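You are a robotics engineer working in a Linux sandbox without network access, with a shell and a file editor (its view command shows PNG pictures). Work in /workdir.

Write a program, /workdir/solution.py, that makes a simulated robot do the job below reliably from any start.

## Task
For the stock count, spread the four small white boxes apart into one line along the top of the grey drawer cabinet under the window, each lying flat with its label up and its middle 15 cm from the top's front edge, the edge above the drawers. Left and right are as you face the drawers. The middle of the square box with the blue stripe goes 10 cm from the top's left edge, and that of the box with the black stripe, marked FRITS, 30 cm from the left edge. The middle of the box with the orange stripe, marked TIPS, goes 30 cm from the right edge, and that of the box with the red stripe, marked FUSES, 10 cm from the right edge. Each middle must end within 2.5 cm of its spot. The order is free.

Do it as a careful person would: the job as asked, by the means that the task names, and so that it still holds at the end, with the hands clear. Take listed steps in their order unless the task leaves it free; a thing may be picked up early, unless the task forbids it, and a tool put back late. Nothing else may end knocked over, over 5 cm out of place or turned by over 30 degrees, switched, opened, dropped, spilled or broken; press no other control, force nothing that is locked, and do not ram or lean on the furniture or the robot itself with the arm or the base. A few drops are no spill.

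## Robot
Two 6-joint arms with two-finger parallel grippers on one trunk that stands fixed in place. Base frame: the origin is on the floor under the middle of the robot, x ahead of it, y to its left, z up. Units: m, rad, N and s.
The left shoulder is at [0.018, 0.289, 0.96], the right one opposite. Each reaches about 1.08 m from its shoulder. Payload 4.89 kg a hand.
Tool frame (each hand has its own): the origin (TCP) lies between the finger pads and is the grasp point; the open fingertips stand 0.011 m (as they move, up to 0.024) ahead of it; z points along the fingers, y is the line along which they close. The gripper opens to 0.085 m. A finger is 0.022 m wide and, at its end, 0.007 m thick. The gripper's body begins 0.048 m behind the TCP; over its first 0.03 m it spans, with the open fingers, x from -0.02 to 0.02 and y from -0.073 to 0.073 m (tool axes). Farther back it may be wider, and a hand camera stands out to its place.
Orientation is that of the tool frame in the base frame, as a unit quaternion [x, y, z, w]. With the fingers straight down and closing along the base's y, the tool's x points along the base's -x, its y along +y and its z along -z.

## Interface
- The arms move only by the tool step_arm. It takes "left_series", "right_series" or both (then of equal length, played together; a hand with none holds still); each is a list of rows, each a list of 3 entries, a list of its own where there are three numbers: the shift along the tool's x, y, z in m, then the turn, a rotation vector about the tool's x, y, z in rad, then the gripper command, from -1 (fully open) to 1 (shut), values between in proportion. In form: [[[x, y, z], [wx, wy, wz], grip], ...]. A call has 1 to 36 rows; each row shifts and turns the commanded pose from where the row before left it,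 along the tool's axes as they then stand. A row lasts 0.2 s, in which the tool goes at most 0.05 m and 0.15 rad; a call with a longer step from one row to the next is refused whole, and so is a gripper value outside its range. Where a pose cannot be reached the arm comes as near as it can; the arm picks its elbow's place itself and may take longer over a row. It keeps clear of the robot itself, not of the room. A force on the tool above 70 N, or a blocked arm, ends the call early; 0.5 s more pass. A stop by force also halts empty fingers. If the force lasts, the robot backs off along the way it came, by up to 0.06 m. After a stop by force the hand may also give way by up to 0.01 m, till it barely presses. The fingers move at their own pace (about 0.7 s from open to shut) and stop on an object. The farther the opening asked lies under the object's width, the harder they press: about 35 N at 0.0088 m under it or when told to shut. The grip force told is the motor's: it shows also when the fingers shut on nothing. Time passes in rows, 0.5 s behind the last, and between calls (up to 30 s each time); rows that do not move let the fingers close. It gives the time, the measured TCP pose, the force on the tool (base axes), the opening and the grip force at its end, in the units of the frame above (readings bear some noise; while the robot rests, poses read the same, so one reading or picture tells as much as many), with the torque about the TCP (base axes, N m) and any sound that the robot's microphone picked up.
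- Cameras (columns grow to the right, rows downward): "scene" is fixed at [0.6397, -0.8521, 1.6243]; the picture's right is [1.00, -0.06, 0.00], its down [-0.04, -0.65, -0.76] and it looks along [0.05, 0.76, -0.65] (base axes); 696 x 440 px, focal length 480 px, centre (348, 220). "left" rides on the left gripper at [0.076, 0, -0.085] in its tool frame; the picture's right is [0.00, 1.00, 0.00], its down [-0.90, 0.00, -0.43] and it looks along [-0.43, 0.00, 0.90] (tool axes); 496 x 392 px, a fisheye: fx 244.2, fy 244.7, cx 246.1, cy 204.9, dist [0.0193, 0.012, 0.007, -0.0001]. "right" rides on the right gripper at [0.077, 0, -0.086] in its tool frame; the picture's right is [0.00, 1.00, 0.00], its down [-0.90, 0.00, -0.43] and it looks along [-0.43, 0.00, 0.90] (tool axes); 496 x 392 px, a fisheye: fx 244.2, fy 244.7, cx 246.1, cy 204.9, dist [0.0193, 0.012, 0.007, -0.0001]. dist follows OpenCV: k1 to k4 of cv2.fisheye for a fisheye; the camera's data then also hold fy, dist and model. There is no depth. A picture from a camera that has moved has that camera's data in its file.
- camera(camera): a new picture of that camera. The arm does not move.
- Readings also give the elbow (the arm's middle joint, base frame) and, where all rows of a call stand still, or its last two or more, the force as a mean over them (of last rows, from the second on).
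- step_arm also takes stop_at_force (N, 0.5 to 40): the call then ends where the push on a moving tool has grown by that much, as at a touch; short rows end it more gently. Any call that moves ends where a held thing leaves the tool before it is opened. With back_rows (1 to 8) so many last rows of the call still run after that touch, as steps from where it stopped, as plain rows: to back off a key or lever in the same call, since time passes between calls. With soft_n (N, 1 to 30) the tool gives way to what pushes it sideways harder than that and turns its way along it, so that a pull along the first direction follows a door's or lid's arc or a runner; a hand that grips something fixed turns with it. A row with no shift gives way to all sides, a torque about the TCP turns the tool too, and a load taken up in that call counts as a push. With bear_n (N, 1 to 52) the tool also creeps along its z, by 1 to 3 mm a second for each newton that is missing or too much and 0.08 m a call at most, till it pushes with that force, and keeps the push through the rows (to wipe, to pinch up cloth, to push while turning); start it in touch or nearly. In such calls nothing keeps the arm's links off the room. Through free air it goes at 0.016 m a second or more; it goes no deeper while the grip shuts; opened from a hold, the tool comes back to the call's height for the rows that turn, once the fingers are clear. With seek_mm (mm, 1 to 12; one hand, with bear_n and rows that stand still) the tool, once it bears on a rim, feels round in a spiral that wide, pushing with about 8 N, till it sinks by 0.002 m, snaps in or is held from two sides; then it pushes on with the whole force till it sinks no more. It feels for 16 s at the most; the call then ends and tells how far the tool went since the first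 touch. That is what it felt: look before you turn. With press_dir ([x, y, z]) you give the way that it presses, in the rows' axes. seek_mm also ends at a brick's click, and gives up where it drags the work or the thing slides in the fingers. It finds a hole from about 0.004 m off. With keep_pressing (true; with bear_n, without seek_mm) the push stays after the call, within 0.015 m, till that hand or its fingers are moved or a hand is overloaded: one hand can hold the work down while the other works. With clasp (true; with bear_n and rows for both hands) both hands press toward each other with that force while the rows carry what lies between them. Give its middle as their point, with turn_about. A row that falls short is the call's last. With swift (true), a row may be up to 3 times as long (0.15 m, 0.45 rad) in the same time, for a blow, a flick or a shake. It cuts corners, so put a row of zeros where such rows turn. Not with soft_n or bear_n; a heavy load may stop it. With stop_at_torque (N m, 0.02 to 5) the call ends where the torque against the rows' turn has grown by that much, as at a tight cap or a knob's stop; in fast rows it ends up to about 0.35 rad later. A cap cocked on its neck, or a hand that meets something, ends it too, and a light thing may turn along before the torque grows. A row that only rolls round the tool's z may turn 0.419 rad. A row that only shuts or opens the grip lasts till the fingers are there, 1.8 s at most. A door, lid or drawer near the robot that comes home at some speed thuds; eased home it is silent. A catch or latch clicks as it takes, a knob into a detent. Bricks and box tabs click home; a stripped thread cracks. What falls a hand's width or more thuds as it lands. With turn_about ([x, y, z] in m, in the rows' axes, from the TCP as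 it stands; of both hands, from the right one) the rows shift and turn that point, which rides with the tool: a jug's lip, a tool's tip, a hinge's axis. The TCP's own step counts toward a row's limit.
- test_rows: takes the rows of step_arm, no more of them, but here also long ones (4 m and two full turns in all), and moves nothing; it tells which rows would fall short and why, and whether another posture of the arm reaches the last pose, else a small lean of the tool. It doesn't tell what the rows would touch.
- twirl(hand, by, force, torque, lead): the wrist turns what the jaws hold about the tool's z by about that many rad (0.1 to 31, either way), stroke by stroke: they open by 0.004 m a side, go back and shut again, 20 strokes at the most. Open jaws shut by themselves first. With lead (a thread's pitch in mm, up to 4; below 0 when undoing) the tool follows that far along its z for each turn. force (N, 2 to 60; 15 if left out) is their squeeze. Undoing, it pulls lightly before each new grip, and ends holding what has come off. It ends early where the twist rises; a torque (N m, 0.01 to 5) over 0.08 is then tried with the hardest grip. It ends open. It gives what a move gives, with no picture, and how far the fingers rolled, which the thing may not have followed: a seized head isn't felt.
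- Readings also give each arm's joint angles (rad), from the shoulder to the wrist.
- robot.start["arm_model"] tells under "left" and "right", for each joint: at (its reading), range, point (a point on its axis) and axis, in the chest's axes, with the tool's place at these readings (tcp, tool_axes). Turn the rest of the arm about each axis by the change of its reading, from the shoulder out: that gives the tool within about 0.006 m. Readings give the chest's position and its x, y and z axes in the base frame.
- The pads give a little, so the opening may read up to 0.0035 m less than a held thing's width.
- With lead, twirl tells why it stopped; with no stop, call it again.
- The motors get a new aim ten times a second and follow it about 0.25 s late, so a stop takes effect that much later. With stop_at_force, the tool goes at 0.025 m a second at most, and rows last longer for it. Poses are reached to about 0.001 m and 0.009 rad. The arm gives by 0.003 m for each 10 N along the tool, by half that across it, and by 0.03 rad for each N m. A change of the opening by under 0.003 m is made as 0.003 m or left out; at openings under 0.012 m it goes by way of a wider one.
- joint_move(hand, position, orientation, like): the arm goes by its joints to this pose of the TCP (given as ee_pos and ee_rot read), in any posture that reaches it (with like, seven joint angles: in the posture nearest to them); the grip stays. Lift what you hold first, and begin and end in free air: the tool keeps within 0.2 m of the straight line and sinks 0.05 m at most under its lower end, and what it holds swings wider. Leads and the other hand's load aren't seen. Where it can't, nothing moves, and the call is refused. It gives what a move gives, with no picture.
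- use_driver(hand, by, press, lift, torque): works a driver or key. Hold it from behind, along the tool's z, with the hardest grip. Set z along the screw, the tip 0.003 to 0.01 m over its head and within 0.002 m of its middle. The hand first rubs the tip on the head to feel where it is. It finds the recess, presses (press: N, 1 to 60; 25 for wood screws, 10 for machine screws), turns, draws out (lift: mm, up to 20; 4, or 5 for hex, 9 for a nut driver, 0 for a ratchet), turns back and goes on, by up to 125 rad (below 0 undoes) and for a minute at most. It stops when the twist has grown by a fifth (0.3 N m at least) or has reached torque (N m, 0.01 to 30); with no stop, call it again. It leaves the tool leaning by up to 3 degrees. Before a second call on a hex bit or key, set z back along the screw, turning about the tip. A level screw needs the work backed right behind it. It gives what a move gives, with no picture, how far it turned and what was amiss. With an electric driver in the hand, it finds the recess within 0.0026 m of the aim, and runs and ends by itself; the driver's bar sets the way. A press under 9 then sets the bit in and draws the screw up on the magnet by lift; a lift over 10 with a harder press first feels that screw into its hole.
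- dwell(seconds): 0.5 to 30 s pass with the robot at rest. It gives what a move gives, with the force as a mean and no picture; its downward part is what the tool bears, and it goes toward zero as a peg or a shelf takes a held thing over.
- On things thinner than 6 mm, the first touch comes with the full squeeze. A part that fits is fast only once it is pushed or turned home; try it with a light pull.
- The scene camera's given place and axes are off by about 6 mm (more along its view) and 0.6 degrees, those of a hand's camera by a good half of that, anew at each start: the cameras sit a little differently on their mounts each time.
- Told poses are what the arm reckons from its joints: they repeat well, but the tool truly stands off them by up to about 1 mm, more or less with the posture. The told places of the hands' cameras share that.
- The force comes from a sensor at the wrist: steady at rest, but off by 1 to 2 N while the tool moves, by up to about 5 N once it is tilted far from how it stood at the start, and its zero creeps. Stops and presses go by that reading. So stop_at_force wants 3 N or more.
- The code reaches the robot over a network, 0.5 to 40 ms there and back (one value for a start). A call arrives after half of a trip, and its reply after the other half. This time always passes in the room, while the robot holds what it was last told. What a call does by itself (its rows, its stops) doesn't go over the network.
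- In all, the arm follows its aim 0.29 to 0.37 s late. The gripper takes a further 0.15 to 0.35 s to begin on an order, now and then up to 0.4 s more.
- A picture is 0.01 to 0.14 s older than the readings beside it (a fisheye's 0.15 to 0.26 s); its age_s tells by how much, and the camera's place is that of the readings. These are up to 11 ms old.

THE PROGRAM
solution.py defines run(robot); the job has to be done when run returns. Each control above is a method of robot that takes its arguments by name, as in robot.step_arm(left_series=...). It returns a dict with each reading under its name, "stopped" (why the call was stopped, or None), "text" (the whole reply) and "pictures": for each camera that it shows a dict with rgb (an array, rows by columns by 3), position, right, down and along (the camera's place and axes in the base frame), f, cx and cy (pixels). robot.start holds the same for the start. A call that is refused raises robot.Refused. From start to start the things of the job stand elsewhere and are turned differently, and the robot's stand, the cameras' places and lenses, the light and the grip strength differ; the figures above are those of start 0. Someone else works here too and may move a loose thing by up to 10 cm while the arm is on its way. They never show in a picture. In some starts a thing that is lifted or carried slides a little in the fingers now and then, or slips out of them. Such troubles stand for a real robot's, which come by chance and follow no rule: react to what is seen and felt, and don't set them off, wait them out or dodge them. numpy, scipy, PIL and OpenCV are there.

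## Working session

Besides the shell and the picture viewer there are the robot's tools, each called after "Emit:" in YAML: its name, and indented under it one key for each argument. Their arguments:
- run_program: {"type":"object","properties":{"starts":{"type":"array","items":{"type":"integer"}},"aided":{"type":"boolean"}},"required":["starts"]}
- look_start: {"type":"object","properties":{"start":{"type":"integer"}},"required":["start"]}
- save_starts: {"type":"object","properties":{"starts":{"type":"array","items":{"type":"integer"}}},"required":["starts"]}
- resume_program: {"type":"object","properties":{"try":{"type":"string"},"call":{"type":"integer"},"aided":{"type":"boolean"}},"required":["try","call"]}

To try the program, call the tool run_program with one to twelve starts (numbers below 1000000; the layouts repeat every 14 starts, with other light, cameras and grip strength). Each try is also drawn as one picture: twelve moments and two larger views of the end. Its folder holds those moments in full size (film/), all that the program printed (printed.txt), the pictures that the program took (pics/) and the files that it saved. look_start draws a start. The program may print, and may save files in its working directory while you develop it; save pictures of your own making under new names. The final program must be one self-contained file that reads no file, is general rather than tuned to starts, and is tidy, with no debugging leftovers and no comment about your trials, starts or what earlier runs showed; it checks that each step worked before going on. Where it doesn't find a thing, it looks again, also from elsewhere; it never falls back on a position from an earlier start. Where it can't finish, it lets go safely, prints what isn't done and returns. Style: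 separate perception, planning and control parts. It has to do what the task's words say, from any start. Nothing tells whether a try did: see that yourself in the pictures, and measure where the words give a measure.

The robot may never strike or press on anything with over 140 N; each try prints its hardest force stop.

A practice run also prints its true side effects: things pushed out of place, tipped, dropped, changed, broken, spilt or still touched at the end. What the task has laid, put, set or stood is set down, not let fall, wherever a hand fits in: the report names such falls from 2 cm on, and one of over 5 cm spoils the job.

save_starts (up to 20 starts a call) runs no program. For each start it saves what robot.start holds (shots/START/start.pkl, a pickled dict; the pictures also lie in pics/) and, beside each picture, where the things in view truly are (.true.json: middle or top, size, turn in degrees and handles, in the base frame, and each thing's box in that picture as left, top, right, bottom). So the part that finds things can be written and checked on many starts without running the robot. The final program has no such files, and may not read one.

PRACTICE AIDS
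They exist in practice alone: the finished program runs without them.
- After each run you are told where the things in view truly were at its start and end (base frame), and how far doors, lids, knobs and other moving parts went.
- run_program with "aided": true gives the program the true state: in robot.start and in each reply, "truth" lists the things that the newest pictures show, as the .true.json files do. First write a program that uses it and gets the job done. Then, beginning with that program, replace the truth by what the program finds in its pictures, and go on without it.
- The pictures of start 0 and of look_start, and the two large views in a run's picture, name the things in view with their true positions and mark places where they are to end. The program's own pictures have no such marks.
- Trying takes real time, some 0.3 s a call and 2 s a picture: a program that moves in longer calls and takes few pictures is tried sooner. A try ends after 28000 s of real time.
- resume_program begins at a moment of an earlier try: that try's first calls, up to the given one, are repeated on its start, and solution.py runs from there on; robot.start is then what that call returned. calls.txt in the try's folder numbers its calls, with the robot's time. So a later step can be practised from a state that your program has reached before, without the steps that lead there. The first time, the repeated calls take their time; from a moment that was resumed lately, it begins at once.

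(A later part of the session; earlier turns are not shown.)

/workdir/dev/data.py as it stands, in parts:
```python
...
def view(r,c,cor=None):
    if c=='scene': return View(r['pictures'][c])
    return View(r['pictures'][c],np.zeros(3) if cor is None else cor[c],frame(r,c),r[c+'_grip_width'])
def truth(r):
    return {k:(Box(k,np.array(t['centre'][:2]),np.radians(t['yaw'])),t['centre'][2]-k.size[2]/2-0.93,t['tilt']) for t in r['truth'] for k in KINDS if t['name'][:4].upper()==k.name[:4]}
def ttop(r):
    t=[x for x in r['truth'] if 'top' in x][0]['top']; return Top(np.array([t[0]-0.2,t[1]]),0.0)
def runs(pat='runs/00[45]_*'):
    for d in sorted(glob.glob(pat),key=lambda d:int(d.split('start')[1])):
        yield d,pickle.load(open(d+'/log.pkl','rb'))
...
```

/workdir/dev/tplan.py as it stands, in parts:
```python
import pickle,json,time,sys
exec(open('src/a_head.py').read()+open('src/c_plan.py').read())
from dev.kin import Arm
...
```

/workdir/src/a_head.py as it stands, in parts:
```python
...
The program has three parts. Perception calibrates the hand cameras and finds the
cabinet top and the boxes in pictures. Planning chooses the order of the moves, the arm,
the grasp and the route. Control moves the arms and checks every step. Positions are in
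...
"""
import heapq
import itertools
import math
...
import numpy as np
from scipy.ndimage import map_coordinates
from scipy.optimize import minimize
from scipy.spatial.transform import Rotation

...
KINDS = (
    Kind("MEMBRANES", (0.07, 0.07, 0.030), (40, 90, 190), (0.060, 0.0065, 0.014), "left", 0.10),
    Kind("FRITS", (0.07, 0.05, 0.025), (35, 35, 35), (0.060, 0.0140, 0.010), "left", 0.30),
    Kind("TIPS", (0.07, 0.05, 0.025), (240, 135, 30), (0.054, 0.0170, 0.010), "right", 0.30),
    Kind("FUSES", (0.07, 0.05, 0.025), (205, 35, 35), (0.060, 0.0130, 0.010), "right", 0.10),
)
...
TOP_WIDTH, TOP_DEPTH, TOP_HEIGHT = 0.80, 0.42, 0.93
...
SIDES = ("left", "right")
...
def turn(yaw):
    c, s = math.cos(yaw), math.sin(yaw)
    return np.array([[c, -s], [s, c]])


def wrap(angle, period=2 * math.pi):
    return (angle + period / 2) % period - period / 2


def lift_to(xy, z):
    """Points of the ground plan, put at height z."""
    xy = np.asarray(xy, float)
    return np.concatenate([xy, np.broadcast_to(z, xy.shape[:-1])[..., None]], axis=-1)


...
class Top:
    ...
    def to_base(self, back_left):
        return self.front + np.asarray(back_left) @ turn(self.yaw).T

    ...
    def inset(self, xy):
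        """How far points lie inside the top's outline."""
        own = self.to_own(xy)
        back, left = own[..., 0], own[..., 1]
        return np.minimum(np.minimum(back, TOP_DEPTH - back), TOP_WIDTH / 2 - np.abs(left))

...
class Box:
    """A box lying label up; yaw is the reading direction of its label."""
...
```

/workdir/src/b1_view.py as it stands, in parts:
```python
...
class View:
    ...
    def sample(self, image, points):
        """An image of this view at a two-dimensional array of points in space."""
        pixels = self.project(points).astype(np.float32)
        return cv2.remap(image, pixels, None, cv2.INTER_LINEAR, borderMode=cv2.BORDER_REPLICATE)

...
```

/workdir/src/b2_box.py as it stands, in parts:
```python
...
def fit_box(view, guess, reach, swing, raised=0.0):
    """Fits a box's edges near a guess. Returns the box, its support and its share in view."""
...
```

View /workdir/dev/tex.png

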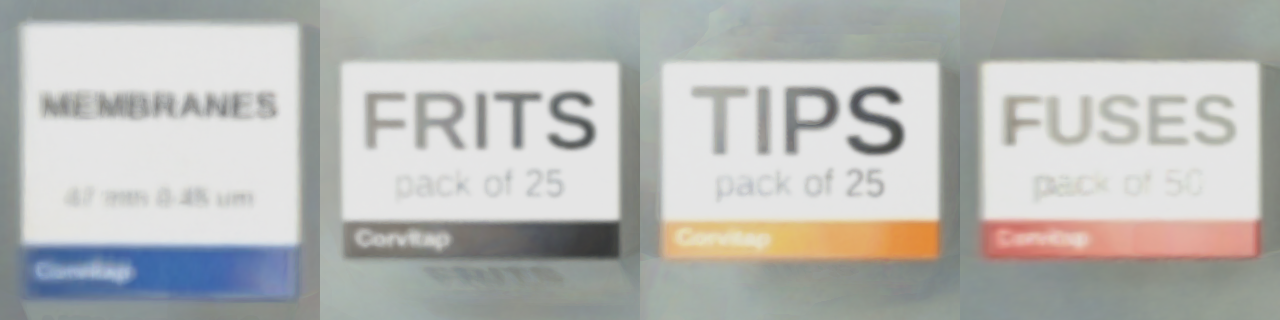

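```bash
cd /workdir; python3 - <<'E'
s=open('src/a_head.py').read()
s=s.replace("(40, 90, 190), (0.060, 0.0065, 0.014)","(40, 90, 180), (0.059, 0.006, 0.0137)")
s=s.replace("(35, 35, 35), (0.060, 0.0140, 0.010)","(50, 50, 50), (0.058, 0.014, 0.010)")
s=s.replace("(240, 135, 30), (0.054, 0.0170, 0.010)","(250, 150, 45), (0.053, 0.017, 0.010)")
s=s.replace("(205, 35, 35), (0.060, 0.0130, 0.010)","(220, 50, 50), (0.058, 0.012, 0.010)")
s=s.replace("import heapq\n","import functools\nimport heapq\n").replace("from scipy.ndimage import map_coordinates\nfrom scipy.optimize import minimize\n","")
open('src/a_head.py','w').write(s)
E
cat > src/b3_label.py <<'E'

CELL = 0.002                   # pixel size of the flattened pictures that labels are sought in
LABEL_MARGIN = 0.003


def colour_features(rgb):
    """Brightness and two amplified colour differences."""
    return rgb @ np.array([[1 / 3, 1.0, 0.5], [1 / 3, -1.0, 0.5], [1 / 3, 0.0, -1.0]], np.float32)


def lettering(text, width, height):
    """Ink coverage of a word in bold capitals, fitted to a size in pixels."""
    letters = []
    for letter in text:
        sheet = np.zeros((120, 120), np.uint8)
        cv2.putText(sheet, letter, (20, 95), cv2.FONT_HERSHEY_SIMPLEX, 3, 255, 11, cv2.LINE_AA)
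        x, y, w, h = cv2.boundingRect(sheet)
        letters.append(cv2.resize(sheet[y:y + h, x - 3:x + w + 3], (w + 6, 70)))
    word = np.hstack(letters)[:, 3:-3]
    return cv2.resize(word, (width, height), interpolation=cv2.INTER_AREA) / np.float32(255)


@functools.cache
def label_template(kind):
    """A drawing of a box's label with a grey margin, as colour features."""
    def dots(length):
        return round(length * 8 / CELL)

    columns, rows, margin = dots(kind.size[0]), dots(kind.size[1]), dots(LABEL_MARGIN)
    label = np.ones((rows, columns, 3), np.float32)
    label[round(rows * (1 - STRIPE_SHARE)):] = np.array(kind.stripe) / 255
    width, height, offset = (dots(length) for length in kind.title)
    top, left = (rows - height) // 2 - offset, (columns - width) // 2
    ink = lettering(kind.name, width, height)
    label[top:top + height, left:left + width] -= 0.7 * ink[..., None]
    label = np.pad(label, ((margin, margin), (margin, margin), (0, 0)), constant_values=0.7)
    small = cv2.resize(label, None, fx=1 / 8, fy=1 / 8, interpolation=cv2.INTER_AREA)
    features = colour_features(cv2.GaussianBlur(small, (0, 0), 0.7))
    return features - features.mean(axis=(0, 1))


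def flatten(view, centre, yaw, shape, height):
    """The view on a level plane round a point, seen from above with yaw to the right:
    its colour features, where it is clear, and the place of each pixel."""
    rows, columns = shape
    own = np.stack(np.meshgrid(np.arange(2 * columns) - columns + 0.5,
                               rows - 0.5 - np.arange(2 * rows)), axis=-1) * CELL / 2
    points = lift_to(centre + own @ turn(yaw).T, TOP_HEIGHT + height)
    rgb, clear, places = (cv2.resize(image, (columns, rows), interpolation=cv2.INTER_AREA)
                          for image in (view.sample(view.rgb, points),
                                        view.sample(view.clear, points), points))
    return colour_features(cv2.GaussianBlur(rgb, (0, 0), 0.5)), clear, places[..., :2]


def label_likeness(view, box):
    """Correlation of the picture with the box's label at its place."""
    template = label_template(box.kind)
    seen, clear, _ = flatten(view, box.xy, box.yaw, template.shape[:2], box.kind.size[2])
    if clear.mean() < 0.6:
        return 0.0
    seen, template = (a[clear > 0.5] - a[clear > 0.5].mean(axis=0) for a in (seen, template))
    return float((seen * template).sum() / math.sqrt((template ** 2).sum()
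                                                     * ((seen ** 2).sum() + 2e-4 * len(seen))))


def label_candidates(view, top, kinds, count=3):
    """The places on the top that look most like each label."""
    shape = (round((TOP_DEPTH + 0.08) / CELL), round((TOP_WIDTH + 0.08) / CELL))
    middle, plane_yaw = top.to_base([TOP_DEPTH / 2, 0.0]), top.yaw - math.pi / 2
    plane, _, places = flatten(view, middle, plane_yaw, shape, 0.027)
    side = math.ceil(math.hypot(*shape))
    outside = top.inset(places) < 0.01
    best = {kind: np.zeros(shape, np.float32) for kind in kinds}
    yaws = {kind: np.zeros(shape) for kind in kinds}
    for degrees in range(0, 90, 10):
        warp = cv2.getRotationMatrix2D(((shape[1] - 1) / 2, (shape[0] - 1) / 2), -degrees, 1)
        warp[:, 2] += (side - shape[1]) / 2, (side - shape[0]) / 2
        turned = cv2.warpAffine(plane, warp, (side, side), borderMode=cv2.BORDER_REPLICATE)
        for kind, quarter in itertools.product(kinds, range(4)):
            template = np.ascontiguousarray(np.rot90(label_template(kind), quarter))
            scores = cv2.matchTemplate(turned, template, cv2.TM_CCOEFF_NORMED)
            back = warp.copy()
            back[:, 2] -= (np.array(template.shape[1::-1]) - 1) / 2
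            scores = cv2.warpAffine(scores, back, shape[::-1],
                                    flags=cv2.INTER_LINEAR | cv2.WARP_INVERSE_MAP)
            yaws[kind][scores > best[kind]] = plane_yaw + math.radians(degrees + 90 * quarter)
            best[kind] = np.maximum(best[kind], scores)
    candidates = []
    for kind in kinds:
        scores = np.where(outside, 0, best[kind])
        for _ in range(count):
            peak = np.unravel_index(np.argmax(scores), shape)
            if scores[peak] < 0.4:
                break
            candidates.append(Box(kind, places[peak], wrap(yaws[kind][peak])))
            scores[np.linalg.norm(places - places[peak], axis=-1) < 0.025] = 0
    return candidates

E
cat > dev/t7.py <<'E'
from dev.data import *
import json
np.set_printoptions(precision=1,suppress=True,linewidth=200)
cv2.setNumThreads(1)
def job(a):
    tag,r,c,cor,T,tr=a
    v=view(r,c,cor);out=[]
    t=time.time();C=label_candidates(v,T,KINDS);t=time.time()-t
    for b in C:
        f,s,iv=fit_box(v,b,0.006,0.12)
        tb=tr[b.kind];ok=np.linalg.norm(f.xy-tb.xy)<0.022 and abs(wrap(f.yaw-tb.yaw))<0.15
        out.append((tag,c,b.kind.name,ok,label_likeness(v,b),label_likeness(v,f),s,iv,*(f.xy-tb.xy)*1000,np.degrees(wrap(f.yaw-tb.yaw)),t,max(label_likeness(v,replace(f,kind=k)) for k in KINDS if k!=b.kind)))
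    return out
J=[]
for d,log in runs():
    cor=cal(log);T=ttop(log[0]);tr={k:x[0] for k,x in truth(log[0]).items()}
    for r in log[1:4]: J.append((d[-7:],r,list(r['pictures'])[0],cor,T,tr))
from multiprocessing import Pool
A=sum(Pool(2).map(job,J),[])
print('time',np.mean([a[11] for a in A]))
for c in (('scene',),SIDES):
    G=np.array([a[4:] for a in A if a[1] in c and a[3]]);B=np.array([a[4:] for a in A if a[1] in c and not a[3]])
    print(c,len(G),'of',14*4*len(c),'bad',len(B))
    for n,X in (('good',G),('bad',B)):
        print(n,'like',100*np.percentile(X[:,1],[0,5,20,50,90,100]),'sup',100*np.percentile(X[:,2],[0,5,20,50,90,100]),'margin',100*np.percentile(X[:,1]-X[:,8],[0,5,20,50,90,100]))
    print('err',np.median(G[:,4:7],0),np.percentile(abs(G[:,4:7]),[90,100],0).ravel())
for a in A:
    if (not a[3] and a[5]>0.55 and a[5]>a[12]) or (a[3] and (a[5]<0.55 or a[5]<a[12])): print(a[:4],100*np.array(a[4:8]),np.array(a[8:11]),round(a[12],2))
E
time python3 -m dev.t7
```

```text
time 6.272268085252671
('scene',) 44 of 56 bad 124
good like [72.  77.  86.2 89.1 92.8 94.4] sup [32.  37.9 42.7 46.4 53.2 56.7] margin [ 8.5 12.1 15.  25.1 52.6 89.6]
bad like [ 9.3 29.6 50.3 68.2 84.6 93.1] sup [ 9.3 10.8 17.3 24.6 48.7 55.1] margin [-39.2 -26.1 -15.7   8.7  35.7  73.9]
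err [-2.2  1.3  0.2] [13.9 17.7  1.3 15.  20.   2.8]
('left', 'right') 81 of 112 bad 255
good like [45.4 52.8 71.5 87.2 92.6 95.3] sup [30.  42.8 47.1 52.3 57.2 63.5] margin [ 4.8  7.9 13.5 19.6 42.  74.3]
bad like [-7.3  0.  17.9 47.3 75.7 83.2] sup [ 0.   4.8 12.9 24.3 51.6 63.5] margin [-59.3 -35.6 -18.8  -1.6  29.8  69.7]
err [-2.4 -1.  -0.3] [ 5.   3.4  1.2  7.4 17.2  1.9]
('_start0', 'scene', 'MEMBRANES', np.False_) [ 71.8  71.1  14.4 100. ] [118.4 446.6  75.2] 0.39
('_start0', 'scene', 'MEMBRANES', np.False_) [ 66.7  68.9  13.9 100. ] [ -80.2 -322.  -179.3] 0.65
('_start0', 'scene', 'FRITS', np.False_) [ 75.5  68.1  23.  100. ] [-29.  390.4  -0.8] 0.47
('_start0', 'scene', 'FRITS', np.False_) [ 70.1  66.6  28.2 100. ] [-103.6  389.4   -1.5] 0.49
('_start0', 'scene', 'TIPS', np.False_) [ 62.4  65.8  19.7 100. ] [-35.2  20.2 179.8] 0.57
('_start0', 'left', 'FRITS', np.False_) [ 79.8  80.5  15.8 100. ] [-74.8 420.8   0. ] 0.58
('_start0', 'right', 'MEMBRANES', np.False_) [ 74.1  70.7  18.7 100. ] [ 66.6 444.4  63.4] 0.48
('_start0', 'right', 'MEMBRANES', np.False_) [66.6 69.6 25.7 51.9] [-179.4 -291.4 -179.4] 0.33
('_start0', 'right', 'FRITS', np.False_) [80.4 81.3 26.6 55.2] [ -60.8 -311.6  179.4] 0.5
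('_start1', 'scene', 'MEMBRANES', np.False_) [ 68.1  68.2  21.1 100. ] [-118.2 -323.8 -153.9] 0.52
('_start1', 'scene', 'TIPS', np.False_) [ 60.2  61.6  32.1 100. ] [ -1.   37.4 178.3] 0.5
('_start1', 'left', 'MEMBRANES', np.True_) [ 62.8  52.8  45.4 100. ] [-5.6  1.4 -1.1] 0.07
('_start1', 'right', 'FRITS', np.False_) [78.4 81.5 21.9 57. ] [  28.4 -327.2 -179.9] 0.52
('_start1', 'right', 'TIPS', np.False_) [66.1 62.8 29.9 99.4] [ -1.8  38.2 179.7] 0.49
('_start2', 'scene', 'MEMBRANES', np.False_) [ 77.3  88.   47.9 100. ] [-15.2 -19.6   0.2] 0.21
('_start2', 'scene', 'MEMBRANES', np.False_) [ 71.9  71.3  24.3 100. ] [114.  456.6  98.6] 0.52
('_start2', 'scene', 'MEMBRANES', np.False_) [ 71.2  70.7  24.9 100. ] [ 54.  456.8 -81.3] 0.56
('_start2', 'scene', 'FRITS', np.False_) [ 81.8  88.   42.9 100. ] [-12.4 -18.6  -0.7] 0.57
('_start2', 'scene', 'FRITS', np.False_) [ 80.4  79.3  29.3 100. ] [182.2 436.2 -36.6] 0.44
('_start2', 'scene', 'FRITS', np.False_) [ 79.2  76.8  27.1 100. ] [222.8 430.2 142.9] 0.38
('_start2', 'scene', 'TIPS', np.False_) [ 83.9  84.9  48.4 100. ] [-12.2 -22.6  -1.2] 0.72
('_start2', 'scene', 'TIPS', np.False_) [ 56.2  58.2  31.7 100. ] [ -9.   17.8 177.4] 0.44
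('_start2', 'scene', 'FUSES', np.False_) [ 88.7  92.   47.7 100. ] [-15.2 -23.   -0.4] 0.78
('_start2', 'scene', 'FUSES', np.False_) [ 58.6  77.2  37.6 100. ] [-16.8 -36.4  -1.7] 0.65
('_start2', 'left', 'FRITS', np.False_) [65.9 69.1 20.2 94.4] [ 145.4 -287.8 -103.7] 0.47
('_start2', 'right', 'MEMBRANES', np.False_) [ 63.9  66.   27.1 100. ] [-213.2 -290.8 -153. ] 0.21
('_start2', 'right', 'FRITS', np.False_) [ 78.5  82.7  16.1 100. ] [ -50.4 -319.2 -108.2] 0.53
('_start2', 'right', 'FRITS', np.False_) [ 82.8  83.2  12.8 100. ] [  88.2 -319.6 -107.7] 0.55
('_start2', 'right', 'TIPS', np.False_) [65.5 60.6 26.6 99.8] [  0.2  36.4 178. ] 0.44
('_start2', 'right', 'FUSES', np.True_) [59.7 45.4 49.3 95.8] [-1.  -3.2 -0. ] 0.4
('_start3', 'scene', 'MEMBRANES', np.False_) [ 64.3  66.2  10.7 100. ] [-221.4  -38.2  -81.9] 0.41
('_start3', 'scene', 'MEMBRANES', np.False_) [ 64.   66.1  11.  100. ] [-221.    41.   -81.7] 0.42
('_start3', 'scene', 'TIPS', np.False_) [ 60.5  64.8  32.5 100. ] [  -0.4   36.2 -179.5] 0.52
('_start3', 'left', 'MEMBRANES', np.False_) [70.5 71.4 36.3 89.2] [16.8 -0.4 88.4] 0.02
('_start3', 'left', 'MEMBRANES', np.False_) [68.5 59.7 42.7 98.5] [ 23.2 109.4  82.7] 0.21
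('_start3', 'right', 'MEMBRANES', np.True_) [70.8 48.8 47.3 96.1] [-2.8 -1.   0.1] 0.11
('_start3', 'right', 'MEMBRANES', np.False_) [68.6 71.  34.4 95.4] [ -0.8  12.4 178.7] 0.1
('_start3', 'right', 'MEMBRANES', np.False_) [62.4 57.7  3.9 99.8] [ -36.4 -165.6  -62.4] 0.39
('_start3', 'right', 'TIPS', np.False_) [64.  68.9 29.3 99.1] [ -0.   40.4 179.2] 0.54
('_start4', 'scene', 'MEMBRANES', np.False_) [ 86.9  89.2  46.8 100. ] [17.2 16.2 -1. ] 0.15
('_start4', 'scene', 'MEMBRANES', np.False_) [ 66.3  65.6  28.3 100. ] [-209.2 -337.8 -178.7] 0.47
('_start4', 'scene', 'MEMBRANES', np.False_) [ 66.6  66.6  17.  100. ] [-156.  -337.6 -180. ] 0.54
('_start4', 'scene', 'FRITS', np.False_) [ 89.9  92.1  42.9 100. ] [16.4 15.6  0.5] 0.55
('_start4', 'scene', 'TIPS', np.False_) [ 86.9  87.1  43.8 100. ] [17.6 16.  -2.5] 0.77
('_start4', 'scene', 'FUSES', np.False_) [ 79.5  89.   41.7 100. ] [17.4 18.  -0.3] 0.72
('_start4', 'scene', 'FUSES', np.False_) [ 68.1  60.7  23.5 100. ] [ 23.   59.  179.8] 0.56
('_start4', 'left', 'FRITS', np.False_) [81.  82.5 42.8 38.4] [-117.6  -78.8   71.7] 0.49
('_start4', 'left', 'FRITS', np.False_) [71.1 74.2 33.  25.2] [-118.4 -110.2   70.6] 0.46
('_start4', 'right', 'MEMBRANES', np.False_) [55.6 55.4 15.3 52.3] [-187.2  -75.8  -33.6] 0.46
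('_start4', 'right', 'MEMBRANES', np.False_) [ 69.7  68.5  15.2 100. ] [ 67.2 416.6  63.4] 0.48
('_start4', 'right', 'TIPS', np.False_) [61.7 65.2 29.  99.4] [ -1.2  42.8 178.8] 0.49
('_start4', 'right', 'FUSES', np.False_) [ 67.4  67.7  25.4 100. ] [   1.2   44.4 -179.2] 0.63
('_start5', 'scene', 'MEMBRANES', np.False_) [ 72.5  89.5  52.3 100. ] [ 14.4 -17.8  -0.4] 0.59
('_start5', 'scene', 'MEMBRANES', np.False_) [ 71.8  71.8  14.5 100. ] [143.  391.4 -80.7] 0.55
('_start5', 'scene', 'FRITS', np.False_) [ 77.4  89.2  47.1 100. ] [ 15.6 -17.   -0.5] 0.54
('_start5', 'scene', 'FRITS', np.False_) [ 80.   81.1  21.4 100. ] [138.6 444.6  86.4] 0.53
('_start5', 'scene', 'FRITS', np.False_) [ 75.   61.2  21.9 100. ] [ 82.8 346.8  -2.6] 0.48
('_start5', 'scene', 'TIPS', np.False_) [ 73.1  83.7  49.8 100. ] [ 15.8 -19.6   0.9] 0.75
('_start5', 'scene', 'FUSES', np.False_) [ 69.   86.8  46.  100. ] [ 15.2 -20.    0. ] 0.68
('_start5', 'scene', 'FUSES', np.False_) [ 59.7  66.7  29.2 100. ] [  18.    20.2 -178.4] 0.59
('_start5', 'left', 'MEMBRANES', np.False_) [ 62.3  55.3  19.3 100. ] [-23.  -51.  179.1] 0.25
('_start5', 'right', 'MEMBRANES', np.False_) [ 74.9  66.7  17.2 100. ] [ 58.  426.  -95.9] 0.65
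('_start5', 'right', 'FRITS', np.False_) [ 77.2  79.9  16.  100. ] [ -51.2 -322.8 -180. ] 0.52
('_start5', 'right', 'TIPS', np.False_) [ 63.6  69.5  31.5 100. ] [  9.   38.8 180. ] 0.62
('_start5', 'right', 'FUSES', np.False_) [ 65.   72.   23.7 100. ] [   2.2   40.2 -180. ] 0.64
('_start6', 'scene', 'MEMBRANES', np.False_) [63.5 63.5 17.6 86.8] [-128.2 -321.2 -172.1] 0.49
('_start6', 'scene', 'MEMBRANES', np.False_) [62.9 63.9 17.4 98.6] [-159.2 -321.6 -173.1] 0.51
('_start6', 'scene', 'FRITS', np.False_) [77.6 78.5 19.4 94.2] [ -38.2 -316.  -179.7] 0.54
('_start6', 'scene', 'FRITS', np.False_) [74.4 76.5 20.4 87.6] [ -24.6 -315.8 -180. ] 0.53
('_start6', 'scene', 'TIPS', np.False_) [ 85.2  88.5  50.3 100. ] [-8.4 23.4 -0.3] 0.67
('_start6', 'scene', 'TIPS', np.False_) [ 56.8  59.7  26.  100. ] [ 16.4  -9.6 179.8] 0.43
('_start6', 'scene', 'FUSES', np.False_) [ 88.9  93.1  48.7 100. ] [-6.8 22.8 -0.8] 0.79
('_start6', 'left', 'MEMBRANES', np.True_) [66.7 49.  46.5 98.8] [-2.6  0.4 -0.7] 0.07
('_start6', 'left', 'FRITS', np.False_) [72.6 77.2 19.  79.9] [-124.2 -100.    87.3] 0.52
('_start6', 'right', 'MEMBRANES', np.False_) [ 73.8  72.3  15.4 100. ] [ 74.8 419.   70.4] 0.5
('_start6', 'right', 'MEMBRANES', np.False_) [68.9 57.7 29.6 49.6] [  66.4 -122.2  -82. ] 0.41
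('_start6', 'right', 'MEMBRANES', np.False_) [68.8 57.  38.9 50.4] [ 74.4 -79.4 -84.7] 0.5
('_start7', 'scene', 'MEMBRANES', np.False_) [ 66.4  69.1   9.3 100. ] [-249.6  328.    68.1] 0.25
('_start7', 'scene', 'MEMBRANES', np.False_) [ 69.5  68.2  18.3 100. ] [139.4 424.2  55.8] 0.49
('_start7', 'scene', 'FRITS', np.False_) [ 83.7  81.8  11.9 100. ] [-128.2  281.8  154.7] 0.52
('_start7', 'scene', 'FRITS', np.False_) [ 82.9  81.3  11.9 100. ] [-128.4  203.4  153.8] 0.52
('_start7', 'scene', 'TIPS', np.False_) [ 66.4  67.3  23.8 100. ] [-31.8  24.  179. ] 0.57
('_start7', 'scene', 'FUSES', np.False_) [ 65.2  68.3  29.9 100. ] [  -1.6   36.4 -179.5] 0.6
('_start7', 'left', 'MEMBRANES', np.False_) [ 63.8  72.   11.3 100. ] [-146.4  442.4  164.2] 0.52
('_start7', 'right', 'MEMBRANES', np.False_) [73.2 70.1 15.4 95.6] [ 51.  431.2  38.4] 0.62
('_start7', 'right', 'FRITS', np.False_) [ 78.4  81.4  17.2 100. ] [ -60.2 -319.  -117.4] 0.53
('_start7', 'right', 'TIPS', np.False_) [ 64.   63.7  24.9 100. ] [-29.6  29.2 179.9] 0.53
('_start8', 'scene', 'MEMBRANES', np.False_) [ 67.6  69.6   9.4 100. ] [-221.2   59.6  -97. ] 0.4
('_start8', 'scene', 'MEMBRANES', np.False_) [ 67.   69.    9.3 100. ] [-221.    80.8  -96.7] 0.4
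('_start8', 'scene', 'FRITS', np.False_) [ 82.5  81.8   9.3 100. ] [-123.   253.    89.7] 0.51
('_start8', 'scene', 'FRITS', np.False_) [ 62.6  58.2  21.1 100. ] [ 93.4 362.4  -0.2] 0.43
('_start8', 'scene', 'TIPS', np.False_) [ 60.5  66.8  28.5 100. ] [ -2.   36.  178.8] 0.55
('_start8', 'scene', 'FUSES', np.False_) [ 64.9  68.8  20.9 100. ] [  32.    13.8 -179.4] 0.61
('_start8', 'left', 'MEMBRANES', np.False_) [ 64.6  66.9  26.3 100. ] [-212.6  416.8  172.7] 0.29
('_start8', 'right', 'MEMBRANES', np.False_) [ 74.   73.9  17.5 100. ] [  90.2  473.4 -124.1] 0.54
('_start8', 'right', 'MEMBRANES', np.False_) [ 63.8  66.7  27.3 100. ] [-213.  -292.8   -7.6] 0.27
('_start8', 'right', 'TIPS', np.False_) [62.6 65.3 27.  99.2] [ -1.2  37.6 179.6] 0.52
('_start9', 'scene', 'MEMBRANES', np.False_) [ 65.7  68.3  14.9 100. ] [-45.4 439.6   1.2] 0.59
('_start9', 'left', 'MEMBRANES', np.False_) [ 63.9  65.3  25.8 100. ] [-219.8  407.4    0. ] 0.29
('_start9', 'left', 'MEMBRANES', np.False_) [ 62.7  64.5  14.8 100. ] [-191.8  407.2    0.6] 0.29
('_start9', 'left', 'TIPS', np.True_) [56.7 50.9 45.  95. ] [-2.2  0.8 -1.7] 0.38
('_start9', 'right', 'MEMBRANES', np.False_) [ 72.9  72.3  15.8 100. ] [ 87.2 457.4  62.9] 0.53
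('_start9', 'right', 'MEMBRANES', np.False_) [ 57.6  59.6  10.6 100. ] [ 86.8 410.6 178. ] 0.37
('_start9', 'right', 'MEMBRANES', np.False_) [ 70.4  71.5  13.9 100. ] [ 71.8 428.4  62. ] 0.48
('_start9', 'right', 'FRITS', np.False_) [80.7 82.  23.9 47.5] [   6.4 -318.2   82.3] 0.49
('_start9', 'right', 'TIPS', np.False_) [74.6 73.9 28.1 98.3] [  0.4  38.8 179.1] 0.6
('_start9', 'right', 'FUSES', np.False_) [62.  63.4 24.3 95.5] [ -5.4  37.6 178.1] 0.58
('start10', 'scene', 'MEMBRANES', np.False_) [ 60.4  66.5  15.5 100. ] [-122.  -258.2  129.7] -0.01
('start10', 'scene', 'MEMBRANES', np.False_) [ 60.3  65.9  23.5 100. ] [-236.  -258.6  129.2] 0.05
('start10', 'scene', 'FRITS', np.False_) [ 74.5  81.5  16.8 100. ] [   1.4 -292.6 -179.5] 0.55
('start10', 'scene', 'FRITS', np.False_) [ 73.   81.6  23.2 100. ] [ -96.8 -293.2 -179.1] 0.56
('start10', 'scene', 'TIPS', np.False_) [ 52.   58.9  39.9 100. ] [-24.4  11.4   0.4] 0.57
('start10', 'left', 'MEMBRANES', np.False_) [64.2 65.6 39.2 92.9] [  1.6   8.8 -88.7] 0.29
('start10', 'left', 'MEMBRANES', np.False_) [61.7 55.4 29.4 98.8] [ -75.2   73.  -172. ] 0.49
('start10', 'right', 'MEMBRANES', np.False_) [71.1 69.6 15.2 96.9] [ 74.4 472.4  13. ] 0.51
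('start10', 'right', 'MEMBRANES', np.False_) [67.3 68.7 30.8 75.7] [-225.4 -294.2  128.3] 0.22
('start10', 'right', 'MEMBRANES', np.False_) [67.3 69.  17.  79.9] [-182.2 -294.4  129.3] 0.24
('start10', 'right', 'TIPS', np.False_) [ 65.6  67.3  30.4 100. ] [ -2.2  37.4 179.6] 0.55
('start11', 'scene', 'MEMBRANES', np.False_) [ 54.5  64.9  16.1 100. ] [ -52.8  373.8 -165.5] 0.09
('start11', 'scene', 'MEMBRANES', np.False_) [ 54.1  64.8  16.1 100. ] [ -26.2  373.4 -166.3] 0.08
('start11', 'scene', 'TIPS', np.False_) [ 62.4  65.7  30.5 100. ] [   7.2   45.8 -179.5] 0.53
('start11', 'scene', 'FUSES', np.False_) [ 67.7  71.4  34.  100. ] [  7.   45.6 179.8] 0.63
('start11', 'left', 'MEMBRANES', np.False_) [66.4 69.5 35.3 86.9] [ 9.8 -2.  89.1] 0.08
('start11', 'left', 'FRITS', np.False_) [78.5 81.  28.6 57.4] [-125.2 -112.2   87.1] 0.54
('start11', 'right', 'MEMBRANES', np.False_) [ 71.6  70.2  12.8 100. ] [  69.   436.  -103.4] 0.48
('start11', 'right', 'MEMBRANES', np.False_) [63.9 68.6 37.5 94.1] [   1.6   13.8 -179.6] 0.11
('start11', 'right', 'MEMBRANES', np.False_) [ 63.5  65.5  25.9 100. ] [-227.8 -310.2   13.7] 0.25
('start11', 'right', 'TIPS', np.False_) [68.9 70.5 27.7 98.9] [ -0.   41.4 179.3] 0.55
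('start11', 'right', 'FUSES', np.False_) [ 76.1  77.1  25.4 100. ] [   1.    41.4 -179.7] 0.69
('start12', 'scene', 'MEMBRANES', np.False_) [ 81.4  81.5  10.3 100. ] [ 98.4 219.6  -1. ] 0.41
('start12', 'scene', 'MEMBRANES', np.False_) [ 80.8  81.   10.4 100. ] [ 98.4 199.   -1. ] 0.42
('start12', 'left', 'FRITS', np.False_) [66.8 66.  18.  94.4] [ 149.2 -297.  -175.3] 0.47
('start12', 'right', 'MEMBRANES', np.False_) [ 78.6  78.5  18.2 100. ] [ 83.  465.4 -28.1] 0.55
('start12', 'right', 'MEMBRANES', np.False_) [ 76.3  77.8  16.2 100. ] [ 67.2 435.6 -28.1] 0.54
('start12', 'right', 'FRITS', np.False_) [ 78.7  81.   16.4 100. ] [ -47.8 -326.8 -179.7] 0.52
('start12', 'right', 'FRITS', np.False_) [ 78.8  81.1  13.5 100. ] [ 131.6 -326.4 -179.7] 0.49
('start12', 'right', 'TIPS', np.False_) [ 67.8  71.8  29.8 100. ] [ -2.   38.  179.6] 0.64
('start13', 'scene', 'MEMBRANES', np.False_) [ 61.8  66.5  25.7 100. ] [-196.  -244.2 -179.6] 0.08
('start13', 'scene', 'FUSES', np.False_) [ 70.4  74.6  20.3 100. ] [  42.6   24.8 -178.6] 0.67
('start13', 'left', 'MEMBRANES', np.False_) [ 53.4  57.9   3.3 100. ] [ -30.8 -132.   124.4] 0.41
('start13', 'right', 'MEMBRANES', np.False_) [71.5 69.  30.4 44.7] [  43.  -109.8  -90.1] 0.36
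('start13', 'right', 'MEMBRANES', np.False_) [71.6 69.  31.6 44.7] [  42.6 -129.2  -93.6] 0.39
('start13', 'right', 'TIPS', np.False_) [70.1 67.  31.6 67.7] [ -16.    36.4 -178.9] 0.53
('start13', 'right', 'FUSES', np.False_) [73.  75.8 26.3 90.2] [  35.    -3.6 -178.5] 0.69
real	2m45.976s
user	4m39.559s
sys	0m1.430s
```

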